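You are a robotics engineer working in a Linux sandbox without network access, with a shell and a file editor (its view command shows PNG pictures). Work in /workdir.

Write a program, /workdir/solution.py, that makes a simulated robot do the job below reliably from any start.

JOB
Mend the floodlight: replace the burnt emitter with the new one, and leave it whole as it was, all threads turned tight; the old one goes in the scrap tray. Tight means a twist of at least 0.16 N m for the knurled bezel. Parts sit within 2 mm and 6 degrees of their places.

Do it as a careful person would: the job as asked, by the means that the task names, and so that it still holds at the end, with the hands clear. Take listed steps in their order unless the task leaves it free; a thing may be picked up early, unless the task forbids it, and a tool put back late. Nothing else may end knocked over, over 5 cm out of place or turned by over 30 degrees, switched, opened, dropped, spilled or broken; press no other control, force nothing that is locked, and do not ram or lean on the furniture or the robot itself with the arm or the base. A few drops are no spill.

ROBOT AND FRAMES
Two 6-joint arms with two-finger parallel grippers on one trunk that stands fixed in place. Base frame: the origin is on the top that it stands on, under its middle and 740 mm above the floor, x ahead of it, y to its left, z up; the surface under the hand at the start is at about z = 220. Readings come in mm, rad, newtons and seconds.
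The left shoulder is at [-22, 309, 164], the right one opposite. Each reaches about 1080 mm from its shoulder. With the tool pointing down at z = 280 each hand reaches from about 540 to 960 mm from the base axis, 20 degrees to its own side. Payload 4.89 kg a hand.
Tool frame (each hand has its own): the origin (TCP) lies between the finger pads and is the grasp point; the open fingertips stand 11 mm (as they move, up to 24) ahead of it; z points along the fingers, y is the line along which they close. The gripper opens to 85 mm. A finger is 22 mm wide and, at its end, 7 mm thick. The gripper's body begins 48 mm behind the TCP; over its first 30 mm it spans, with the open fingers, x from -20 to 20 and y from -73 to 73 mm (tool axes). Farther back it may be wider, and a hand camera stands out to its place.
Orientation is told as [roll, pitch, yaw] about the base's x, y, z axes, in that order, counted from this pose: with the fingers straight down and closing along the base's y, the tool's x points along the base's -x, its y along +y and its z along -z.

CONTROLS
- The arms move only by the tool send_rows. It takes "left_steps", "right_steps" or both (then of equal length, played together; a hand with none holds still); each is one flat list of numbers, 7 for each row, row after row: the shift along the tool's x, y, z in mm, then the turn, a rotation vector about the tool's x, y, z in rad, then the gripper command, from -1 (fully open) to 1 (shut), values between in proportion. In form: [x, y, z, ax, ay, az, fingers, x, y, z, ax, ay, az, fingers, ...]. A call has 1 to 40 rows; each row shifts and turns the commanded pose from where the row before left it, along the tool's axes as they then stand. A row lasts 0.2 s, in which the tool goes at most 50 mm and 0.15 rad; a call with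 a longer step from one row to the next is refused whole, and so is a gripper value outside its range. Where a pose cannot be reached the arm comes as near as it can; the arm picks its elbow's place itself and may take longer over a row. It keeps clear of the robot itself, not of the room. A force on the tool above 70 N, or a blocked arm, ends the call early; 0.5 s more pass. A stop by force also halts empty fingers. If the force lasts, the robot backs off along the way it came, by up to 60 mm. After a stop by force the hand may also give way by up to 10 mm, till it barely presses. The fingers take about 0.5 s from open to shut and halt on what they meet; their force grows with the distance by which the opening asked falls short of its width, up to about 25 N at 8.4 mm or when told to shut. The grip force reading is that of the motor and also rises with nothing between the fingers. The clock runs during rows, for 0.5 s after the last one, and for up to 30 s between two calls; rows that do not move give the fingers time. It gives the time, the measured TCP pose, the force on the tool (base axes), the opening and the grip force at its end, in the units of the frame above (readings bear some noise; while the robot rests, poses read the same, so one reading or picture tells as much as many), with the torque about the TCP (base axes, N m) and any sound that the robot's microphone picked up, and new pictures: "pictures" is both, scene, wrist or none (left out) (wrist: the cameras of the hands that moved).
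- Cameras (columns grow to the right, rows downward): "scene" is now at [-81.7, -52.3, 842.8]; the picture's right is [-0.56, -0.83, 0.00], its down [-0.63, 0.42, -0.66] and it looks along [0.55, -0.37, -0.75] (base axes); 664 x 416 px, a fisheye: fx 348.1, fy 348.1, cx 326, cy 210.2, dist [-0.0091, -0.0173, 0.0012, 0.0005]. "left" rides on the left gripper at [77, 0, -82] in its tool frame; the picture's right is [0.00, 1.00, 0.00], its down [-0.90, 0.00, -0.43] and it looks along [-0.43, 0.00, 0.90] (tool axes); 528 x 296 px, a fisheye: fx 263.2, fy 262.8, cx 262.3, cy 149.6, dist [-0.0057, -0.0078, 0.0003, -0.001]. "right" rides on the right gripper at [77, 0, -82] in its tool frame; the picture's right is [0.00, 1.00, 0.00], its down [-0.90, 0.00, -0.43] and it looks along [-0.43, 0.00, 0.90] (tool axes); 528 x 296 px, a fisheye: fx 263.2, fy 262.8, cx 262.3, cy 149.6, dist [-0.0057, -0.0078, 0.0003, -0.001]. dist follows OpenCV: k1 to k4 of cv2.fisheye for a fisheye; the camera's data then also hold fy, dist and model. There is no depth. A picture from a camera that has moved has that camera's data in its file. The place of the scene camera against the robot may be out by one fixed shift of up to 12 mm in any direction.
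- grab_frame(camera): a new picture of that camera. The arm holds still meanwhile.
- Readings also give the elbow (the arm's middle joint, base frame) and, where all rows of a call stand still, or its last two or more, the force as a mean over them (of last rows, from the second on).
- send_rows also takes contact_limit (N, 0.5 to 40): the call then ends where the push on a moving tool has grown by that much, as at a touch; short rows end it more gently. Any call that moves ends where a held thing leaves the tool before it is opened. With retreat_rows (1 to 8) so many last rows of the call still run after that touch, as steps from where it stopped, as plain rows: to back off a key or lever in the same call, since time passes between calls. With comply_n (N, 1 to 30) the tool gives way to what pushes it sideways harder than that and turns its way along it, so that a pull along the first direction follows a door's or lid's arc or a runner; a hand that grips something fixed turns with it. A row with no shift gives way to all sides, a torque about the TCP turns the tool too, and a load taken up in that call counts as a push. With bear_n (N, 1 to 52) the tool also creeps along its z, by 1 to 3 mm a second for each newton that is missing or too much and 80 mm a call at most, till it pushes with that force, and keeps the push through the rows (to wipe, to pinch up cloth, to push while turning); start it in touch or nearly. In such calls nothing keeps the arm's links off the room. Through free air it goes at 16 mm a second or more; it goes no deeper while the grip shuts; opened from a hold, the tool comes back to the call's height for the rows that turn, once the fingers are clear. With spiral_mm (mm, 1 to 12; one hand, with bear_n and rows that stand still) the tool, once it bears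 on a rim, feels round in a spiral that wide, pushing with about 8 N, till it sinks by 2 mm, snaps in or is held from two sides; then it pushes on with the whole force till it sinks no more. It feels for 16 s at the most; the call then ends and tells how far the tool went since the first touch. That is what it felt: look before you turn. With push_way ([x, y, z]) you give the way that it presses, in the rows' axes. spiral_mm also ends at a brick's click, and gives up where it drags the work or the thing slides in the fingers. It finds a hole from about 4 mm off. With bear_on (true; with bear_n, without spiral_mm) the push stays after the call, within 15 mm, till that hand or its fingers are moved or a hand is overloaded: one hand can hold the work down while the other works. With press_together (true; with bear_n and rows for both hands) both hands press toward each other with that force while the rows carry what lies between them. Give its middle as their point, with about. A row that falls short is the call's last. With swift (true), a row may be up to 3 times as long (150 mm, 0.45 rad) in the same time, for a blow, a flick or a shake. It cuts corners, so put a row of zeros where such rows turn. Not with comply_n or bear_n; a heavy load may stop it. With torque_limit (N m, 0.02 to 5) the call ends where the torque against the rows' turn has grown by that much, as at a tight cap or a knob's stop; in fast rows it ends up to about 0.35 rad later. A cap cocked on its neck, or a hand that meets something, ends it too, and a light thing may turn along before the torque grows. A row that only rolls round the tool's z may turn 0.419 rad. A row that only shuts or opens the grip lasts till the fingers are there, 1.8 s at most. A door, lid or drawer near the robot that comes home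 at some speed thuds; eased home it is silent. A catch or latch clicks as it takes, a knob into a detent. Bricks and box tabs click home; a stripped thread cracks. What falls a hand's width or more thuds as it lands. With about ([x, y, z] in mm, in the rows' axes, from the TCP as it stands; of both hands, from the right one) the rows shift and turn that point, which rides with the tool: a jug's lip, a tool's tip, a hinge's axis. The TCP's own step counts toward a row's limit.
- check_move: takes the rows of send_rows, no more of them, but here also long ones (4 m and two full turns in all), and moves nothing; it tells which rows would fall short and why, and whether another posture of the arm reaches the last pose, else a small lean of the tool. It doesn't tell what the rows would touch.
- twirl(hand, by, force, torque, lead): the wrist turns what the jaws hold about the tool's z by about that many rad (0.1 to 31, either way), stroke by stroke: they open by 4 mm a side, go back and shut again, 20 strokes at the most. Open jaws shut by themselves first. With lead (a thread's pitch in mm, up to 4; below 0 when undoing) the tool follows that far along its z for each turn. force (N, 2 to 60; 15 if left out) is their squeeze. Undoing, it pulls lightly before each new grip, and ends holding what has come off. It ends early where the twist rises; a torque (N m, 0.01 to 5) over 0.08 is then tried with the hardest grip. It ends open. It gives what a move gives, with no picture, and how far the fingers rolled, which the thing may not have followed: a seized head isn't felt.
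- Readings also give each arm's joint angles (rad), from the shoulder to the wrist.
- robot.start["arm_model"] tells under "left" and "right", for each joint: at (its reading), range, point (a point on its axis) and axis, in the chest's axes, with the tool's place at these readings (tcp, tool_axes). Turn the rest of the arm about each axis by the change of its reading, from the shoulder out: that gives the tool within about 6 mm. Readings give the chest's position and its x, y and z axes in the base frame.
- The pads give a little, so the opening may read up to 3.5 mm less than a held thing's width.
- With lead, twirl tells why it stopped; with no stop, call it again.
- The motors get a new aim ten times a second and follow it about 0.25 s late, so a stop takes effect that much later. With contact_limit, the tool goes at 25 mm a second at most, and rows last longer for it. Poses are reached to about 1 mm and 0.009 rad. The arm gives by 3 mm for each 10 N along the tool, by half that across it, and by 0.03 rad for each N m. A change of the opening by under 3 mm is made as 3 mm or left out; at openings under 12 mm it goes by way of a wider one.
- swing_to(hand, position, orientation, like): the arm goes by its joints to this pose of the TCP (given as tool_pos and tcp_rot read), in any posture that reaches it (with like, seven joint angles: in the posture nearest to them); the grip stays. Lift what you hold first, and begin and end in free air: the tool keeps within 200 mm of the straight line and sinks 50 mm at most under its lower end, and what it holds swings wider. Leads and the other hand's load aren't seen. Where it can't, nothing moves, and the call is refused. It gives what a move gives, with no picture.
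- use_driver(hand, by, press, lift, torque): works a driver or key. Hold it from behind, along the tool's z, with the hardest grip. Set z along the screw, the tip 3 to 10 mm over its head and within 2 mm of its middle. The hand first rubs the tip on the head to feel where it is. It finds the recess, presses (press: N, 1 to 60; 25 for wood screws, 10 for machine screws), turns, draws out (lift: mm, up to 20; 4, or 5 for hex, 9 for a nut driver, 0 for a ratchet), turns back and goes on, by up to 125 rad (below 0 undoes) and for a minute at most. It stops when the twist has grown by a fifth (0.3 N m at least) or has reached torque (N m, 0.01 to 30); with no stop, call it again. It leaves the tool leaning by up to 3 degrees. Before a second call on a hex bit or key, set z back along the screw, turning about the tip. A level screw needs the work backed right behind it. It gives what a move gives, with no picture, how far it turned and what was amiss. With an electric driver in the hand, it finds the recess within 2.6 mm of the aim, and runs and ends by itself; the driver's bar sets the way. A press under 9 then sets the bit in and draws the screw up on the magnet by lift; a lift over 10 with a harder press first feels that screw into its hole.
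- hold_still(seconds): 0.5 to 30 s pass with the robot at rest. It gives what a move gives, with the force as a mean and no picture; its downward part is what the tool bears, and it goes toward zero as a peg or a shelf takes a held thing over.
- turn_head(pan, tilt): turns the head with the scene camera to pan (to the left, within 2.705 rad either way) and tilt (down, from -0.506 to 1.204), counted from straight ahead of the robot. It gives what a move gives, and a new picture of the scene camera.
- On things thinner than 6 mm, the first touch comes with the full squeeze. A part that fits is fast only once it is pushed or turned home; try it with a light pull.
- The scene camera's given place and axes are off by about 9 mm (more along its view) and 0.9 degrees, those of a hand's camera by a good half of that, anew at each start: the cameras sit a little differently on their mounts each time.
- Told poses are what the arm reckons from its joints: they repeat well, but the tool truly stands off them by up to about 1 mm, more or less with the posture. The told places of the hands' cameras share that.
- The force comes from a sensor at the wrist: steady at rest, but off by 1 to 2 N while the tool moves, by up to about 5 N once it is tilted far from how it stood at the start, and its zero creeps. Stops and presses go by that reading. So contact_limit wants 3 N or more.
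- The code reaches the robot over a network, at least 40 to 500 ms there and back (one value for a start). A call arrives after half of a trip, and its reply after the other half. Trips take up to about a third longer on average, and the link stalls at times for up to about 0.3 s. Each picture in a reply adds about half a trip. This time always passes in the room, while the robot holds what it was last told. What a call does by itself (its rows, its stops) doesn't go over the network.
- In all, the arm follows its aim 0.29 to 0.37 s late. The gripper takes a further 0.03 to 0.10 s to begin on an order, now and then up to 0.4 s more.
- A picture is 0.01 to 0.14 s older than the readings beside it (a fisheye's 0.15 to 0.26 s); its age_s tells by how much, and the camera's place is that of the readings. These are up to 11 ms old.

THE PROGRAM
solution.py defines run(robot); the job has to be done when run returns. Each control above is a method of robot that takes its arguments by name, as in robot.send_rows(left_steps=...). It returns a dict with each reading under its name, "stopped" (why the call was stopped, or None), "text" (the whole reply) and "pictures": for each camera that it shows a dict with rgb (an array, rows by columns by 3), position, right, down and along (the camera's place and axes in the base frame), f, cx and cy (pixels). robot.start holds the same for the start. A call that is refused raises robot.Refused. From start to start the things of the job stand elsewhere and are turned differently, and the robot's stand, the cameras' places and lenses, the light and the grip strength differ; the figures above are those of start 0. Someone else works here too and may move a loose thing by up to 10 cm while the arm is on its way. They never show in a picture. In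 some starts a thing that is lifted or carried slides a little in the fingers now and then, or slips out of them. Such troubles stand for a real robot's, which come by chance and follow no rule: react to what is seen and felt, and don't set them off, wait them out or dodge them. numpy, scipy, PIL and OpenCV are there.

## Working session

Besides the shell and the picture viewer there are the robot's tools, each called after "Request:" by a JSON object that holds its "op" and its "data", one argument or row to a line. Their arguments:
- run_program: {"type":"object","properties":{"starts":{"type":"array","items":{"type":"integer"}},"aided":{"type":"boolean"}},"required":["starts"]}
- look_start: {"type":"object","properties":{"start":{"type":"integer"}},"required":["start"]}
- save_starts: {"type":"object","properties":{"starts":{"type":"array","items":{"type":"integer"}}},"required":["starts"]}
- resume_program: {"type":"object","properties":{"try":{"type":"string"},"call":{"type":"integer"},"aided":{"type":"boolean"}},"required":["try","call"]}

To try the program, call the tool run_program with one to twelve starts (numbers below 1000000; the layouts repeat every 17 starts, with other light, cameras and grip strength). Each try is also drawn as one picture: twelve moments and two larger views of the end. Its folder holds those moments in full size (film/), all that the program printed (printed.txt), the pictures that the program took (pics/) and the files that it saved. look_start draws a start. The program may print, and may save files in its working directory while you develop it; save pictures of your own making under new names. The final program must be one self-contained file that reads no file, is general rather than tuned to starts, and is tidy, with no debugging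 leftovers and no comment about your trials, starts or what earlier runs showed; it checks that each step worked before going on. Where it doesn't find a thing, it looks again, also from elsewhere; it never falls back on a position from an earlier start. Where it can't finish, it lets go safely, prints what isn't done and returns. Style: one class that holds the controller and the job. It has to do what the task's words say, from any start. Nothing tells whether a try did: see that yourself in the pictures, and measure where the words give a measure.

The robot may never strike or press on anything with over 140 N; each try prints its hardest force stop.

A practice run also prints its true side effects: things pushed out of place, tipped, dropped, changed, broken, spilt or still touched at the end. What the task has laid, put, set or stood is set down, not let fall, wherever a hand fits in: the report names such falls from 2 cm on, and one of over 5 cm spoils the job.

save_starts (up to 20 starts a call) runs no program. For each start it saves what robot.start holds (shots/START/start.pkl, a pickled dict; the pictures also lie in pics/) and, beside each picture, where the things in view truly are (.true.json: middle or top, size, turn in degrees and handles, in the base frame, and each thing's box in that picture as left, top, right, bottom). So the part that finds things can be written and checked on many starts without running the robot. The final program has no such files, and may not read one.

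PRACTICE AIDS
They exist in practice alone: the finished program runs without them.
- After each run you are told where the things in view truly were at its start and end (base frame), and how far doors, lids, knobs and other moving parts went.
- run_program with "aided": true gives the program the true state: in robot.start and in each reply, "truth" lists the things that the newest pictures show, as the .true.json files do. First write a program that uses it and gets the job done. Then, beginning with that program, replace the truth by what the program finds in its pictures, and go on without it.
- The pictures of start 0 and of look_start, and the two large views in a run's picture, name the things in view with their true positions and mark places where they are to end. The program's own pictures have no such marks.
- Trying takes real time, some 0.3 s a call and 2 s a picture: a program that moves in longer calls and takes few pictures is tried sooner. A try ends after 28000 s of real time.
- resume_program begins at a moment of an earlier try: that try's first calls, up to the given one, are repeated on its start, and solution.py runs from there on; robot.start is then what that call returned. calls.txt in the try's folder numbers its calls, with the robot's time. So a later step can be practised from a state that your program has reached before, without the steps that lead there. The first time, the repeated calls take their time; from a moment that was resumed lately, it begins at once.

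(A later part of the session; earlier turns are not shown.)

```bash
cd /workdir && ls && wc -l src/* && cat src/g_job.py
```

```text
P14.pkl
P14b.pkl
__pycache__
base_dev.py
build.sh
collect.py
crop.py
data.py
e1.py
e2.py
e3.py
e4.py
e5.py
ed.py
exp.py
exp_head.py
geo.py
last.sh
lib.py
mkx.py
mont.py
mounts.pkl
pics
pl.sh
runs
shots
show.py
solution.py
src
src_v42
src_v51
start0
summ.py
t1.py
t10.py
t11.py
t12.py
t13.py
t14.py
t15.py
t16.py
t2.py
t3.py
t4.py
t5.py
t6.py
t7.py
t8.py
t9.py
v
vis0.py
x.sh
xbase.py
zoom.py
  111 src/a_geometry.py
  137 src/b_shapes.py
  269 src/c_vision.py
  106 src/d_bench.py
  215 src/e_motion.py
  174 src/f_looking.py
  367 src/g_job.py
   61 src/z_dev.py
 1440 total
    # ------------------------------------------------------------------------ handling

    def seat_of(self, part):
        return self.poses[HOUSING] @ standing(0, 0, part.seat, self.emitter_turn * (part is NEW))

    def beyond_wrist(self, part, hold):
        """By what angle the wrist falls short of seating a part that is held so."""
        low, high = self.housing_yaws()
        yaw = tool_numbers(self.seat_of(part) @ inverse(hold))[5]
        return 0 if part is BEZEL else max(low - yaw, yaw - high, 0)

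    def grasps_from_above(self, part, pose, to_seat):
        """Yields (cost, grasp) for an upright part.

        An emitter is taken with its pin holes beside the fingers, or else higher than the pins.
        """
        for yaw in YAWS:
            over_pins = part in (BURNT, NEW) and abs(np.cos(yaw - yaw_of(pose))) < 0.87
            grasp = pose @ hand_at(0, 0, part.depth + 5 * over_pins, yaw - yaw_of(pose))
            awkward = to_seat and self.beyond_wrist(part, inverse(grasp) @ pose) > 0
            yield 20 * over_pins + 25 * awkward, grasp

    def grasps_across(self, part, pose):
        """Yields (cost, grasp) for a fallen part: cheap if the wrist can turn it upright, else onto its side."""
        floor, tip = apply(pose, body_points(part))[:, 2].min(), fingertip(2 * part.radius)
        tips = box((-11, 11), (-part.radius - GAP, part.radius + GAP), (tip, tip))
        tipping = np.arctan2(part.radius, part.height / 2)
        for spin, pitch in product(np.arange(36) * np.pi / 18, np.arange(-3.1, 3.15, 0.1)):
            grasp = backed(pose @ hand_at(0, 0, part.waist, spin, pitch), tip - 10)
            if PITCHES[0] < pitch_of(grasp[2, :3]) < PITCHES[1] and abs(grasp[2, 1]) < 0.4:
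                lift = max(floor + 1.5 - apply(grasp, tips)[:, 2].min(), 0)
                tilt = abs(pitch - np.clip(pitch, *PITCHES))
                cost = 40 * (tilt > tipping - 0.2) + 40 * (tilt > np.pi - tipping - 0.1) + 15 * tilt
                if lift < 12:
                    yield cost + 3 * abs(pitch) + 20 * abs(grasp[2, 1]), raised(grasp, lift)

    def take(self, part, pose, to_seat=False):
        """Picks up the part that lies at the pose, and lifts it just clear."""
        width, grasps = part.width, self.grasps_from_above(part, pose, to_seat)
        if tilt_of(pose) > UPRIGHT:
            width, grasps = 2 * part.radius, self.grasps_across(part, pose)
        obstacles = self.obstacles(part)
        self.set_opening(width + GAP)
        grasp = self.go_to_best([
            (cost + abs(tool_numbers(grasp)[5] - self.yaw()) - 2 * self.room(grasp, width + GAP, obstacles),
             [backed(grasp, 45), grasp]) for cost, grasp in grasps])[-1]
        view = self.look()
        seen = fit([view], SHAPES[part], pose, (2, 0, 0, 0.05))[0]
        if support([view], SHAPES[part], seen) < 0.25 or apart(seen, pose) > 2.5:
            raise RuntimeError(f"the {part.name} has been moved")
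        if self.close_in(grasp, (18, 8, 0)):
            raise RuntimeError(f"the fingers met something on their way to the {part.name}")
        if part is LENS and BURNT in self.stack and np.linalg.norm((pose - self.seat_of(LENS))[:3, 3]) < 3:
            self.free_lens(grasp, pose)
        else:
            self.close_on(part, pose, width)
            self.ease_up()
        self.stack.pop(part, None)
        if pose[2, 3] < 3:
            self.clutter &= ~around(pose[:2, 3], part.radius + 8)

    def close_on(self, part, pose, width):
        self.set_opening(0)
        if abs(self.opening() - width) > 3.5:
            self.set_opening(width + GAP)
            raise RuntimeError(f"the fingers missed the {part.name}")
        self.held, self.hold = part, inverse(self.tool()) @ pose
        self.hold[1, 3] = 0

    def ease_up(self):
        """Lifts the held part a little, and sets it back if more than its own weight hangs on it."""
        start, force = self.tool(), self.reading["left_force"][2]
        self.follow([raised(start, 6)], step=2.0)
        if min(force, 0) - 2.5 > self.reading["left_force"][2]:
            part = self.held
            self.follow([start], step=2.0)
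            self.let_go()
            raise RuntimeError(f"the {part.name} isn't free yet")

    def free_lens(self, grasp, pose):
        """Lifts the lens plate a little. While the emitter comes along, sets it back and works it loose."""
        for attempt in range(16):
            self.close_on(LENS, pose, LENS.width)
            before, start = self.look(), self.tool()
            self.ease_up()
            if stub_is_gone(before, self.look(), start @ self.hold):
                return
            self.touch_down(start)
            self.send(WORK_LOOSE)
            self.let_go()
            self.follow([grasp @ rigid((0, 1.5 * (-1) ** attempt, 0))], step=2.0)
        raise RuntimeError("the emitter clings to the lens plate")

    def let_go(self):
        part, self.held = self.held, None
        self.poses[part] = self.tool() @ self.hold
        self.set_opening(self.opening() + GAP)
        self.send(2 * STILL)

    def go_over(self, places, floor, facing=None):
        """Takes the held part over the best of these (cost, place) choices, to face that yaw there.

        Gives the tool's pose that sets it down, as upright as the wrist allows.
        """
        obstacles, options = self.obstacles(None), []
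        pitch = np.clip(pitch_of(self.hold[:3, 2]), *PITCHES)
        for (cost, place), yaw in product(places, YAWS):
            spot = resting(self.held, hand_at(0, 0, 0, yaw, pitch) @ self.hold, (*place, floor))
            goal = spot @ inverse(self.hold)
            cost += 8 * abs(yaw - self.yaw()) if facing is None else 150 * abs(wrap(yaw_of(spot) - facing))
            options.append((cost - 20 * self.room(goal, self.opening() + GAP, obstacles),
                            [self.lifted(levelled(goal)) @ rigid((-25, 0, 0)), self.lifted(goal), goal]))
        return self.go_to_best(options)[-1]

    def free_places(self):
        """(cost, place) for bare spots on the bench where a hand can work, the nearest first."""
        taken = self.clutter | around(self.poses[HOUSING][:2, 3], 65) | around(np.zeros(2), 80)
        taken |= around(self.arm_base("left"), 230) | around(self.arm_base("right"), 190)
        for part, pose in self.poses.items():
            if part is not self.held:
                taken |= around(pose[:2, 3], part.radius + 8)
        room = ndimage.distance_transform_edt(np.pad(~taken, 1))[1:-1, 1:-1] * CELL
        places = BENCH[::12, ::12][(room[::12, ::12] > 52) & (BENCH[::12, ::12, 0] < 300)]
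        costs = np.linalg.norm(places - self.tool()[:2, 3], axis=1)
        return [(costs[index], places[index]) for index in np.argsort(costs)[:12]]

    def set_aside(self, facing=None):
        """Sets the held part down on a bare spot of the bench."""
        for attempt in range(5):
            self.rise()
            spot = self.go_over(self.free_places(), 0, facing) @ self.hold
            if is_bare(self.look_past_load(), spot[:2, 3]) and self.stand(spot, 8 + 5 * attempt):
                return
            self.clutter |= around(spot[:2, 3], 35)
        raise RuntimeError(f"there is no bare spot for the {self.held.name}")

    def stand(self, spot, leeway):
        """Lowers the held part to that pose, and lets go if it bears within the leeway of it."""
        goal = spot @ inverse(self.hold)
        self.follow([self.lifted(goal)])
        if not self.follow([raised(goal, 12)], step=5.0, contact_limit=5):
            self.touch_down(goal)
        borne = self.tool()[2, 3] < goal[2, 3] + leeway
        if borne:
            self.let_go()
        self.rise()
        return borne

    def gauge(self, mouth):
        """Feels how far the held part reaches down, by a touch on the housing beside its way in.

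        mouth is the tool's pose where the part would begin to go on. The camera alone can't tell
        a slide along the fingers from one across them.
        """
        aside = (self.poses[HOUSING] if self.held is NEW else mouth)[:3, 1]
        beside, start = rigid(8 * aside) @ mouth, self.tool()
        if not self.follow([raised(beside, 22), raised(beside, 10)], step=5.0, contact_limit=5):
            self.touch_down(beside)
        self.hold[2, 3] += self.tool()[2, 3] - beside[2, 3]
        self.follow([raised(self.tool(), 10), start], step=8.0)

    def hover(self, part):
        """Takes the held part over the housing, so that the camera sees past it; gives its pose on the seat."""
        self.rise()
        if part is BEZEL:
            goals = [(abs(yaw - self.yaw()), standing(*self.poses[HOUSING][:2, 3], part.seat,
                                                      yaw + yaw_of(DOWN @ self.hold)) @ inverse(self.hold))
                     for yaw in np.linspace(*self.housing_yaws(), 7)]
        else:
            goals = [(turn, self.seat_of(part) @ standing(0, 0, 0, turn) @ inverse(self.hold))
                     for turn in (0, np.pi)]
        height = HOVER_HEIGHT - part.seat
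        return self.go_to_best([
            (cost + extra, [raised(goal, height) @ rigid(shift), raised(goal, height), goal])
            for cost, goal in goals for extra, shift in ((0, (-40, 0, 0)), (0.1, (0, 0, -40)))])[-1] @ self.hold

    def aim(self, target, height):
        """The tool's pose that has the held part at that height over the housing, turned about as the target."""
        housing = self.poses[HOUSING]
        if self.held is BEZEL:
            return standing(*housing[:2, 3], height, yaw_of(self.tool() @ self.hold)) @ inverse(self.hold)
        return raised(nearest_half_turn(housing, target), height) @ inverse(self.hold)

    def seat(self, part):
        """Puts the held part on the housing, and lets go once it has sunk to its place."""
        rest, mouth = part.seat + (4 if part is BEZEL else 0), MOUTHS[part]
        target = self.hover(part)
        views = [self.look_past_load()]
        if not self.housing_in(views, 12):
            raise RuntimeError("the housing has been moved")
        for nudge in [(0, 0), (0, 0), (0.8, 0), (-0.8, 0), (0, 0.8), (0, -0.8)]:
            self.follow([self.aim(target, HOVER_HEIGHT)])
            self.gauge(self.aim(target, mouth))
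            if not self.housing_in(views + [self.look_past_load()], 0):
                raise RuntimeError("the housing has been moved")
            goal = self.aim(target, rest) @ rigid((*nudge, 0))
            if not self.close_in(goal, mouth - rest + np.array([16, 9, 3])) and self.touch_down(goal) < 2.5:
                self.let_go()
                self.stack[part] = rest
                return
            self.follow([raised(goal, mouth - rest + 12)], step=4.0)
        raise RuntimeError(f"the {part.name} doesn't go on")

    # ------------------------------------------------------------------------ the thread

    def press_rim(self, yaw, press):
        """Presses the fingertips on the bezel's rim, so that the bench holds the housing.

        Gives the twist read in free air.
        """
        self.rise()
        self.set_opening(RIM_OPENING)
        self.go_to_best([(0, [hand_at(*self.poses[HOUSING][:2, 3], 140, yaw)])])
        if not self.housing_in([self.look()], 6):
            raise RuntimeError("the floodlight has been moved")
        rim = self.stack[BEZEL] + 31.5 + fingertip(RIM_OPENING)
        self.close_in(hand_at(*self.poses[HOUSING][:2, 3], rim, yaw), (12, 4))
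        zero = self.reading["left_wrist_torque"][2]
        self.send(8 * STILL, bear_n=press, bear_on=True)
        height = self.tool()[2, 3] + 0.02 * press  # the fingers give a little
        if self.reading["left_force"][2] < 0.7 * press or abs(height - rim) > 4:
            raise RuntimeError("the fingertips missed the bezel's rim")
        if self.rim_level is None:
            self.rim_level = height
        self.stack[BEZEL] = BEZEL.seat + height - self.rim_level
        return zero

    def turn_rim(self, angle, pace, press, **options):
        """Turns the pressed bezel, above 0 to do it up; tells whether the twist ended that."""
        count, start = int(abs(angle) / pace) + 1, self.yaw()
        stopped = self.send(count * [[0, 0, 0, 0, 0, angle / count]], bear_n=press, bear_on=True, **options)
        self.stack[BEZEL] += THREAD_LEAD * (self.yaw() - start)
        return "torque" in (stopped or "")

    def leave_rim(self):
        for _ in range(3):
            if not self.send(3 * [[0, 0, -8, 0, 0, 0]]):
                return

    def bezel_rise(self):
        return self.stack[BEZEL] - BEZEL.seat

    def unscrew(self):
        self.locate_housing()
        low, high = self.housing_yaws()
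        if self.bezel_rise() < 0.5:
            self.press_rim(low, 45)
            self.turn_rim(-min(0.8, high - low), 0.06, 45)
            self.leave_rim()
        for _ in range(int(25 / (high - low)) + 2):
            self.press_rim(low, 28)
            rubbed = self.turn_rim(low - high, 0.26, 28, torque_limit=0.12, comply_n=2)
            self.leave_rim()
            if self.bezel_rise() > (3.2 if rubbed else 5.5):
                return

    def screw_down(self):
        self.locate_housing()
        low, high = self.housing_yaws()
        for _ in range(int(25 / (high - low)) + 4):
            self.press_rim(high, 28)
            limit = 0.3 if self.bezel_rise() > 3 else 0.12
            firm = self.turn_rim(high - low, 0.15, 28, torque_limit=limit, comply_n=2)
            self.leave_rim()
            if firm and self.bezel_rise() < 1.2:
                return
        raise RuntimeError("the bezel doesn't run down its thread")

    def tighten(self):
        """Does the bezel up till the wrist reads the twist. A light press lets the housing slip beyond that."""
        self.screw_down()
        for press in (28, 40):
            zero = self.press_rim(self.housing_yaws()[1], press)
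            twist = 0.0
            for _ in range(8):
                self.turn_rim(np.clip((TIGHT - twist) / 6, 0.02, 0.05), 0.025, press)
                twist = self.reading["left_wrist_torque"][2] - zero
                if twist >= TIGHT:
                    break
            self.leave_rim()
            if twist >= TIGHT and self.bezel_rise() < 1.2:
                print(f"The bezel took {twist:.2f} N m.")
                return
        raise RuntimeError("the bezel doesn't come tight on its seat")

    # ------------------------------------------------------------------------ the job

    def fetch(self, part, to_seat):
        """Takes a part. One that has fallen over, or faces the wrong way for the wrist, is first stood right."""
        for _ in range(5):
            self.take(part, self.locate(part), to_seat)
            if not self.holds_upright():
                self.set_aside()
            elif to_seat and self.beyond_wrist(part, self.hold) > 0.1:
                self.set_aside(facing=yaw_of(self.seat_of(part)))
            else:
                return
        raise RuntimeError(f"the {part.name} doesn't come upright")

    def take_off(self, part):
        if part is BEZEL and part in self.stack:
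            self.unscrew()
        pose = self.locate(part)
        if apart(pose, self.poses[HOUSING]) < 60:
            self.take(part, pose)
            self.set_aside()

    def is_scrapped(self):
        return BURNT not in self.stack and over_tray(self.tray, middle_of(BURNT, self.locate(BURNT))[:2], -20)

    def scrap(self):
        self.locate_tray()
        if self.is_scrapped():
            return
        self.fetch(BURNT, to_seat=False)
        self.rise()
        places = [(np.hypot(x, y), apply(self.tray, (x, y, 0))[:2]) for x, y in product((0, -24, 24), (0, -12, 12))]
        spot = self.go_over(places, TRAY_FLOOR) @ self.hold
        view = self.look_past_load()
        seen = fit([view], TRAY_SHAPE, self.tray, STANDING)[0]
        if support([view], TRAY_SHAPE, seen) < 0.3 or not self.stand(spot, 10):
            raise RuntimeError("the scrap tray has been moved")
        if not self.is_scrapped():
            raise RuntimeError("the burnt emitter isn't in the tray")

    def put_on(self, part):
        self.fetch(part, to_seat=True)
        self.seat(part)
        height, pose = self.stack[part], self.locate(part)
        if np.linalg.norm((pose - raised(self.poses[HOUSING], height))[:3, 3]) > 1.8 or tilt_of(pose) > 0.03:
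            raise RuntimeError(f"the {part.name} doesn't sit right")

    def withdraw(self):
        self.rise()
        self.follow([raised(self.tool(), 80)])

    def persist(self, step, *parts):
        """Does a step, begun with empty fingers, anew after each trouble; tells whether it got done."""
        for _ in range(6):
            try:
                if self.held:
                    self.set_aside()
                step(*parts)
                return True
            except (RuntimeError, self.robot.Refused) as trouble:
                print(f"Trouble: {trouble}.")
        return False

    def run(self):
        steps = [("move the right arm away", self.park_right_arm),
                 ("find the floodlight", self.find_floodlight),
                 ("find the new emitter", self.locate, NEW),
                 ("take the bezel off", self.take_off, BEZEL),
                 ("take the lens plate off", self.take_off, LENS),
                 ("put the burnt emitter in the scrap tray", self.scrap),
                 ("put the new emitter on", self.put_on, NEW),
                 ("put the lens plate back", self.put_on, LENS),
                 ("put the bezel back", self.put_on, BEZEL),
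                 ("tighten the bezel", self.tighten)]
        while steps and self.persist(*steps[0][1:]):
            steps.pop(0)
        self.persist(self.withdraw)
        print("Not done: " + "; ".join(step[0] for step in steps) if steps else "The floodlight is mended.")


def run(robot):
    FloodlightRepair(robot).run()
```

```bash
cd /workdir && cat src/e_motion.py && cat exp.py && cat mkx.py
```

```text
# ---------------------------------------------------------------------------- the robot

YAWS = np.arange(-3.7, 1.25, 0.35)  # those of the left tool that keep its wrist off its ends
STILL = [[0.0] * 6]
WORK_LOOSE = [[0, 0, push, 0, 0, turn] for push, turn in
              [(2, 0), (2, 0), (0, 0), (0, 0.06), (0, -0.06), (0, -0.06), (0, 0.06), (-4, 0), (0, 0)]]
TRAVEL_HEIGHT = 98.0  # of the hand's lowest point, which takes it over the floodlight
HOVER_HEIGHT = 110.0  # of a part's underside before it goes on the housing
MOUTHS = {NEW: 78.0, LENS: 84.5, BEZEL: 83.5}  # where a part bears that misses its way in
CLUTTER_HEIGHT = 30.0
GAP = 15.0  # how much wider than a part the fingers open
UPRIGHT = 0.6  # the greatest tilt of a part that is taken from above
RIM_OPENING = 43.0  # sets both fingertips on the bezel's rim
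THREAD_LEAD = 1.5 / (2 * np.pi)
TIGHT = 0.3  # N m at the wrist, which also bears the friction under the fingertips' press


class FloodlightRepair:
    """The controller of the arms and the job that it does with them.

    A step that goes wrong raises RuntimeError; it is then begun anew from what the camera sees.
    """

    def __init__(self, robot):
        self.robot = robot
        self.reading = robot.start
        self.grip = -1.0
        self.mount = np.eye(4)  # the hand camera's true pose against its told one
        self.held = None  # the part in the fingers
        self.hold = None  # its pose in the tool's frame
        self.poses = {}  # where each part was seen last
        self.stack = {part: part.seat for part in (BURNT, LENS, BEZEL)}  # heights on the housing
        self.emitter_turn = 0.0  # how the emitter was turned on the housing
        self.tray = None
        self.clutter = np.zeros(BENCH.shape[:2], bool)
        self.free_yaws = None  # the housing's place, and the span of tool yaws free over it
        self.rim_level = None  # the TCP's height with the fingertips on the tight bezel

    # ------------------------------------------------------------------------ moving

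    def tool(self, hand="left"):
        turn = Rotation.from_euler("xyz", self.reading[hand + "_tcp_rot"]).as_rotvec()
        return rigid(self.reading[hand + "_tool_pos"], turn) @ DOWN

    def yaw(self):
        return tool_numbers(self.tool())[5]

    def opening(self):
        return self.reading["left_width"]

    def holds_upright(self):
        return tilt_of(DOWN @ self.hold) < 0.2

    def arm_base(self, hand):
        return np.add(self.robot.start["arm_model"][hand]["point"][0], self.reading["chest position"])

    def steps(self, rows):
        return [float(value) for row in rows for value in (*row, self.grip)]

    def send(self, rows, **options):
        """Plays rows with the left hand, and tells why they were stopped, if they were."""
        self.reading = self.robot.send_rows(left_steps=self.steps(rows), **options)
        stopped = self.reading["stopped"]
        if self.held and (self.opening() < 0.5 * self.held.width or "left the tool" in (stopped or "")):
            part, self.held = self.held, None
            self.poses[part] = self.tool() @ self.hold
            raise RuntimeError(f"the {part.name} slipped out of the fingers")
        return stopped

    def follow(self, goals, step=35.0, **options):
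        """Moves through the poses. With a contact_limit it tells whether a touch ended that."""
        poses = [self.tool()]
        for goal in goals:
            if np.abs(tool_numbers(goal) - tool_numbers(poses[-1])).max() > 0.02:
                poses += between(poses[-1], goal, min(step, 20.0) if self.held else step, 0.13)
        for first in range(1, len(poses), 38):
            stopped = self.send(rows_through([self.tool()] + poses[first:first + 38]) + 2 * STILL, **options)
            if stopped and "contact_limit" in options:
                return True
            if stopped:
                raise RuntimeError(f"the arm was stopped ({stopped})")
        if np.linalg.norm((self.tool() - goals[-1])[:3, 3]) > 6:
            raise RuntimeError("the arm fell short of a pose")
        return False

    def close_in(self, goal, gaps):
        """Comes down along the fingers to the last gap before the goal; tells of a touch.

        Each stop scatters a little, so each stage takes back less of the miss than the one before.
        """
        for stage, gap in enumerate(gaps):
            miss = tool_numbers(self.tool()) - tool_numbers(backed(goal, -(inverse(goal) @ self.tool())[2, 3]))
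            aim = tool_from(tool_numbers(backed(goal, gap)) + miss * stage / (stage + 1.5))
            if self.follow([aim], step=5.0, contact_limit=5):
                return True
        return False

    def touch_down(self, goal):
        """Goes down gently till the hand's load bears; tells how high over the goal that was."""
        depth = self.tool()[2, 3] - goal[2, 3] + 10
        if not self.follow([raised(self.tool(), -depth)], step=0.8, contact_limit=3.5):
            raise RuntimeError("nothing bears where something should")
        return self.tool()[2, 3] - goal[2, 3]

    def set_opening(self, opening):
        if abs(self.grip - (1 - 2 * opening / 85)) > 0.01:
            self.grip = 1 - 2 * opening / 85
            self.send(STILL)

    def rise(self):
        self.follow([self.lifted(self.tool()), self.lifted(levelled(self.lifted(self.tool())))])

    def park_right_arm(self):
        """Folds the right arm away behind its base, with its shoulder turned from the bench."""
        x, y, _, _, _, yaw = tool_numbers(self.tool())
        self.follow([hand_at(x, y, 380, yaw), hand_at(330, 150, 380, yaw)])
        base, start = self.arm_base("right"), self.tool("right")
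        bearing = np.arctan2(start[1, 3] - base[1], start[0, 3] - base[0])
        goals = [raised(start, max(400 - start[2, 3], 0))]
        for angle in np.linspace(bearing, 3.0, 32):
            goals.append(hand_at(base[0] + 270 * np.cos(angle), base[1] + 270 * np.sin(angle), 450,
                                 angle - bearing + yaw_of(start @ DOWN)))
        poses = [start]
        for goal in goals:
            count = int(np.linalg.norm((goal - poses[-1])[:3, 3]) / 40) + 1
            poses += [rigid(place, turn_of(goal))
                      for place in np.linspace(poses[-1][:3, 3], goal[:3, 3], count + 1)[1:]]
        for first in range(1, len(poses), 40):
            rows = rows_through([self.tool("right")] + poses[first:first + 40])
            self.reading = self.robot.send_rows(right_steps=self.steps(rows))
            if self.reading["stopped"]:
                raise RuntimeError("the right arm was stopped")

    # ------------------------------------------------------------------------ planning

    def lifted(self, tool):
        """The tool pose, raised if need be so that the hand and its load can travel."""
        points = hand_points(self.opening())
        if self.held:
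            points = np.vstack([points, apply(self.hold, body_points(self.held))])
        return raised(tool, max(TRAVEL_HEIGHT - apply(tool, points)[:, 2].min(), 0))

    def obstacles(self, spared):
        """What stands on the bench, as rows of x, y, radius and height."""
        rows = [(0, 0, 60, 900)] + [(*self.arm_base(hand)[:2], 85, 260) for hand in ("left", "right")]
        clutter = self.clutter.copy()
        if self.tray is not None:
            clutter &= ~over_tray(self.tray, BENCH, 10)
            rows += [(x, y, 4, z) for x, y, z in apply(self.tray, TRAY_SHAPE.edges[::3, :3])]
        for part, pose in self.poses.items():
            if part is HOUSING and not (spared in self.poses and apart(self.poses[spared], pose) < 35):
                rows += [(*pose[:2, 3], 44, 42), (*pose[:2, 3], 30, 92)]
            if part is self.held or part in self.stack:
                continue
            middle = middle_of(part, pose)
            if part in (spared, HOUSING):
                clutter &= ~around(middle, part.radius + 8)
            else:
                rows.append((*middle[:2], part.radius + 3, apply(pose, body_points(part))[:, 2].max()))
        cells = BENCH[::4, ::4][clutter[::4, ::4]]
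        return np.vstack([rows, np.column_stack([cells, np.tile((4, CLUTTER_HEIGHT), (len(cells), 1))])])

    def room(self, tool, opening, obstacles):
        """How far the hand there stays from things, the leaflets and the cabinet, up to 15 mm."""
        points = apply(tool, hand_points(opening))
        if tilt_of(tool @ DOWN) > UPRIGHT:
            points = np.vstack([points, wrist_points(tool, self.arm_base("left"))])
        reach = np.linalg.norm(points[:, :2] - tool[:2, 3], axis=1).max() + 15
        near = obstacles[(np.linalg.norm(obstacles[:, :2] - tool[:2, 3], axis=1) < obstacles[:, 2] + reach)
                         & (obstacles[:, 3] > points[:, 2].min() - 15)]
        beside = np.linalg.norm(points[:, None, :2] - near[:, :2], axis=2) - near[:, 2]
        things = np.maximum(beside, points[:, 2:] - near[:, 3]).min(initial=15)
        leaflets = (0.58 * points[:, 2] - 0.81 * (points[:, 0] - 350)).min()
        return min(things, leaflets, points[:, 1].min() - BENCH[0, 0, 1], 15 + 8 * points[:, 2].min())

    def reachable(self, goals):
        poses = [self.tool()]
        for goal in goals:
            poses += between(poses[-1], goal, 120, 0.45)
        reply = self.robot.check_move(left_steps=self.steps(rows_through(poses)[:40]))
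        return not any("short" in key for key in reply)

    def route(self, poses):
        """A way over the bench to the first pose, from which the arm reaches the others, or None."""
        up, over = self.lifted(self.tool()), self.lifted(levelled(poses[0]))
        down = [over, self.lifted(poses[0]), poses[0]]
        open_air = [tool_from([235, np.clip(y, -200, 100), max(z, 140), 0, 0, yaw])
                    for _, y, z, _, _, yaw in map(tool_numbers, (up, over))]
        for way in ([up, *down], [up, *open_air, *down]):
            if self.reachable(way + poses[1:]):
                return way
        return None

    def go_to_best(self, options):
        """Of (cost, poses) options, goes to the start of the cheapest in reach, and gives its poses."""
        for _, poses in sorted(options, key=lambda option: option[0])[:60]:
            way = self.route(poses)
            if way:
                self.follow(way)
                return poses
        raise RuntimeError("the place is out of reach")

    def housing_yaws(self):
        """The ends of the widest span of yaws through which the tool can turn on the housing."""
        housing = self.poses[HOUSING]
        if self.free_yaws is None or apart(self.free_yaws[0], housing) > 10:
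            free = [self.route([hand_at(*housing[:2, 3], z, yaw) for z in (145, 85)]) is not None
                    for yaw in YAWS]
            spans, count = ndimage.label(free)
            if not count:
                raise RuntimeError("the floodlight is out of reach")
            widest = YAWS[spans == 1 + np.bincount(spans)[1:].argmax()]
            self.free_yaws = housing, (widest[0], widest[-1])
        return self.free_yaws[1]

def rel():
    return (TRUTH['knurled bezel']['yaw']-TRUTH['floodlight housing']['yaw']+180)%360-180
def sweep(j,step,n,press,stop=0.45,yaw=None):
    z=j.press_rim(yaw if yaw is not None else (0.8 if step>0 else -3),press); o=[]; r0=rel()
    for k in range(n):
        j.turn_rim(step,0.05,press); t=j.reading['left_wrist_torque'][2]-z; o.append(f"{100*t:.0f}")
        if abs(t)>stop: break
    zz=j.tool()[2,3]
    j.leave_rim(); j.rise(); j.look()
    _print('sweep',step,press,'from',r0,'to',rel(),f'z{zz:.1f}',*o); _print(_truth())
def experiment(j):
    j.locate_housing()
    sweep(j,0.04,40,50,0.6)
    sweep(j,0.04,40,50,0.6)
    sweep(j,-0.04,70,50,1)
    sweep(j,0.04,80,50,0.6)
# usage: mkx.py run logindex  -> solution.py = src + dev harness + state + exp.py
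import sys,pickle,glob,numpy as np,subprocess
L=pickle.load(open(f'runs/{sys.argv[1]}/log.pkl','rb')); e=L[int(sys.argv[2])-1]
print('call',e['call'],e['tag'],list(e['poses']),e['stack'],e['held'],e['opening'])
code=''.join(open(f).read() for f in sorted(glob.glob('src/[a-g]_*.py'))+['src/z_dev.py'])
ls=lambda a:None if a is None else np.asarray(a).tolist()
code+=f'''
def restore(robot):
    r=Spy(robot); j=FloodlightRepair(r); r.job=j
    P={{p.name:p for p in SHAPES}}
    j.mount=np.array({ls(e['mount'])})
    j.poses={{P[k]:np.array(v) for k,v in { {k:ls(v) for k,v in e['poses'].items()} }.items()}}
    j.stack={{P[k]:v for k,v in { {k:float(v) for k,v in e['stack'].items()} }.items()}}
    j.grip=max(-1,1-2*{e['opening']}/85)
    r.start=dict(robot.start); r.start.setdefault('arm_model',{pickle.load(open(sorted(glob.glob('shots/*/start.pkl'))[0],'rb'))['arm_model']!r})
    j.reading=r.send_rows(left_steps=j.steps(STILL))
    return j
def run(robot):
    j=restore(robot)
    try: experiment(j)
    finally: pickle.dump(LOG,open('log.pkl','wb'))
'''+open('exp.py').read()
open('solution.py','w').write(code); subprocess.run('python3 -m py_compile solution.py',shell=True)
```

```bash
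cd /workdir && cat src/z_dev.py && ls runs | tail -20 && cat runs/056*/printed.txt | tail -30; cat runs/055*/printed.txt | tail -30
```

```text
# ---- development harness
import pickle, sys, time, traceback
np.set_printoptions(suppress=True, linewidth=200, precision=1)
LOG=[]; NOTES=[]; _print=print; OUT=open('full.txt','w')
def print(*a):
    s=' '.join(map(str,a)); OUT.write(s+'\n'); OUT.flush()
    if s.startswith(('Trouble','The ','Not done','calls','      #')): _print(s[:200])
TRUTH={}
def _fmt(x):
    if isinstance(x,Part): return x.name
    if isinstance(x,np.ndarray) and x.shape==(4,4): return f"<{x[:3,3].round(1)} y{np.degrees(yaw_of(x)):.1f} t{np.degrees(tilt_of(x)):.1f}>"
    if isinstance(x,float): return f"{x:.2f}"
    if isinstance(x,View): return 'view'
    if isinstance(x,(list,tuple)): return f"[{len(x)}]" if len(x)>3 or any(isinstance(q,(View,np.ndarray,tuple)) for q in x) else str(np.round(x,2))
    return str(x)
def _truth():
    return ' '.join(f"{n[:3]}{[int(c) for c in TRUTH[n]['centre']]}{TRUTH[n]['yaw']:.0f}/{TRUTH[n]['tilt']}".replace(', ',',') for n in ('floodlight housing','knurled bezel','lens plate','burnt emitter','emitter') if n in TRUTH)
class Spy:
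    def __init__(s,r): s.r=r; s.start=r.start; s.Refused=r.Refused; s.n=0; s.checks=0
    def __getattr__(s,k):
        def f(**kw):
            r=getattr(s.r,k)(**kw); s.n+=1
            if k=='check_move': s.checks+=1
            if k=='grab_frame':
                j=s.job
                for t in r.get('truth',[]): TRUTH[t['name']]=t
                names=[f.name for f in traceback.extract_stack() if f.name not in('f','w','look','persist','run','<module>')][-3:]
                LOG.append(dict(tag='/'.join(names),call=s.n,picture=r['pictures']['left'],tool=j.tool(),opening=j.opening(),truth=r.get('truth',[]),mount=j.mount,held=j.held and j.held.name,hold=j.hold,poses={p.name:q for p,q in j.poses.items()},stack={p.name:q for p,q in j.stack.items()},tray=j.tray))
            if k=='send_rows' and ('heard' in r['text'] or (r['stopped'] and 'as was asked' not in r['stopped'] and 'torque' not in r['stopped'] and not ('left the tool' in r['stopped'] and not s.job.held))): print(f"      #{s.n} {r['clock']:.0f}s",r['stopped'],r.get('sound'),[l for l in r['text'].split('\n') if 'heard' in l],np.round(r['left_tool_pos']))
            return r
        return f
def _wrap(name,after=None):
    g=getattr(FloodlightRepair,name)
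    def w(self,*a,**k):
        try: r=g(self,*a,**k)
        except RuntimeError as e:
            print(f"#{self.robot.n} {name}({', '.join(map(_fmt,a))}) !! {e} | {_truth() if name=='locate' else ''}"); raise
        print(f"#{self.robot.n} p{len(LOG)} {self.reading['clock']:.0f}s {name}({', '.join(map(_fmt,a))}) -> {_fmt(r)} {after(self) if after else ''}")
        return r
    setattr(FloodlightRepair,name,w)
_st=lambda j:f"{j.tool()[:3,3]} F{j.reading['left_force']} T{j.reading['left_wrist_torque'][2]} w{j.opening()}"
for n in ('take','seat','set_aside','stand','housing_yaws_','unscrew','screw_down','scrap','locate_tray','survey'):
    if hasattr(FloodlightRepair,n): _wrap(n)
_wrap('find_floodlight',lambda j:f"{_fmt(j.poses[HOUSING])} mount {j.mount[:3,3]} {np.degrees(turn_of(j.mount))}")
_wrap('locate',lambda j:_truth())
_wrap('housing_in',lambda j:_fmt(j.poses[HOUSING]))
_wrap('gauge',lambda j:_fmt(DOWN@j.hold))
_wrap('look_past_load',lambda j:_fmt(DOWN@j.hold))
for n in ('touch_down','press_rim','ease_up','close_on'): _wrap(n,_st)
_wrap('turn_rim',lambda j:_st(j)+f" rise {j.bezel_rise():.2f} yaw {j.yaw():.2f}")
_sg=stub_is_gone
def stub_is_gone(*a):
    r=_sg(*a); print('stub_is_gone',r,_truth()); return r
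def run(robot):
    r=Spy(robot); j=FloodlightRepair(r); r.job=j
    try: j.run()
    finally:
        print('calls',r.n,'checks',r.checks,'pics',len(LOG),_truth())
        pickle.dump(LOG,open('log.pkl','wb'))
051_start14
051_start15
051_start7
052_start17
052_start18
052_start19
052_start20
052_start21
052_start22
052_start23
052_start24
053_start23
054_start23
054_start25
054_start26
054_start27
054_start28
054_start29
055_start26
056_start26
sweep 0.04 50 from 17.0 to 11.0 z107.6 -5 -2 23 45 58 61
flo[183,-236,39]-128/0 knu[183,-236,72]-117/0 len[183,-236,78]-128/0 bur[252,-425,12]-127/0 emi[183,-236,77]-128/0
Traceback (most recent call last):
  File "solution.py", line 1454, in run
    try: experiment(j)
         ~~~~~~~~~~^^^
  File "solution.py", line 1469, in experiment
    sweep(j,0.04,40,50,0.6)
    ~~~~~^^^^^^^^^^^^^^^^^^
  File "solution.py", line 1464, in sweep
    j.leave_rim(); j.rise(); j.look()
                   ~~~~~~^^
  File "solution.py", line 734, in rise
    self.follow([self.lifted(self.tool()), self.lifted(levelled(self.lifted(self.tool())))])
    ~~~~~~~~~~~^^^^^^^^^^^^^^^^^^^^^^^^^^^^^^^^^^^^^^^^^^^^^^^^^^^^^^^^^^^^^^^^^^^^^^^^^^^^^
  File "solution.py", line 704, in follow
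    raise RuntimeError(f"the arm was stopped ({stopped})")
RuntimeError: the arm was stopped (stopped in row 4 (left hand): the held thing left the tool; the commanded pose is now the measured one)
back -0.27 -0.10 -0.11 0.00 -0.09 -0.13 -0.31 -0.31 -0.26 -0.28 -0.25 -0.24 -0.09 -0.09 -0.08 -0.09 -0.18 0.00 -0.12 -0.08 -0.07 -0.05 -0.09 -0.07 -0.10 -0.09 -0.11 -0.01 -0.10 -0.10
flo[183,-237,39]-126/0 knu[183,-237,72]-78/0 len[183,-237,78]-126/0 bur[252,-425,12]-127/0 emi[183,-237,77]-127/0
fore 0.01 0.04 0.04 0.00 0.03 0.04 0.01 -0.03 0.01 -0.05 0.03 0.00 0.02 0.02 -0.04 0.02 0.01 -0.03 0.03 0.03 0.04 0.05 0.03 0.02 0.00 0.04 0.01 0.00 0.03 0.02
flo[184,-239,39]-126/0 knu[184,-239,71]-129/0 len[184,-239,78]-126/0 bur[252,-425,12]-127/0 emi[184,-240,77]-127/0
```

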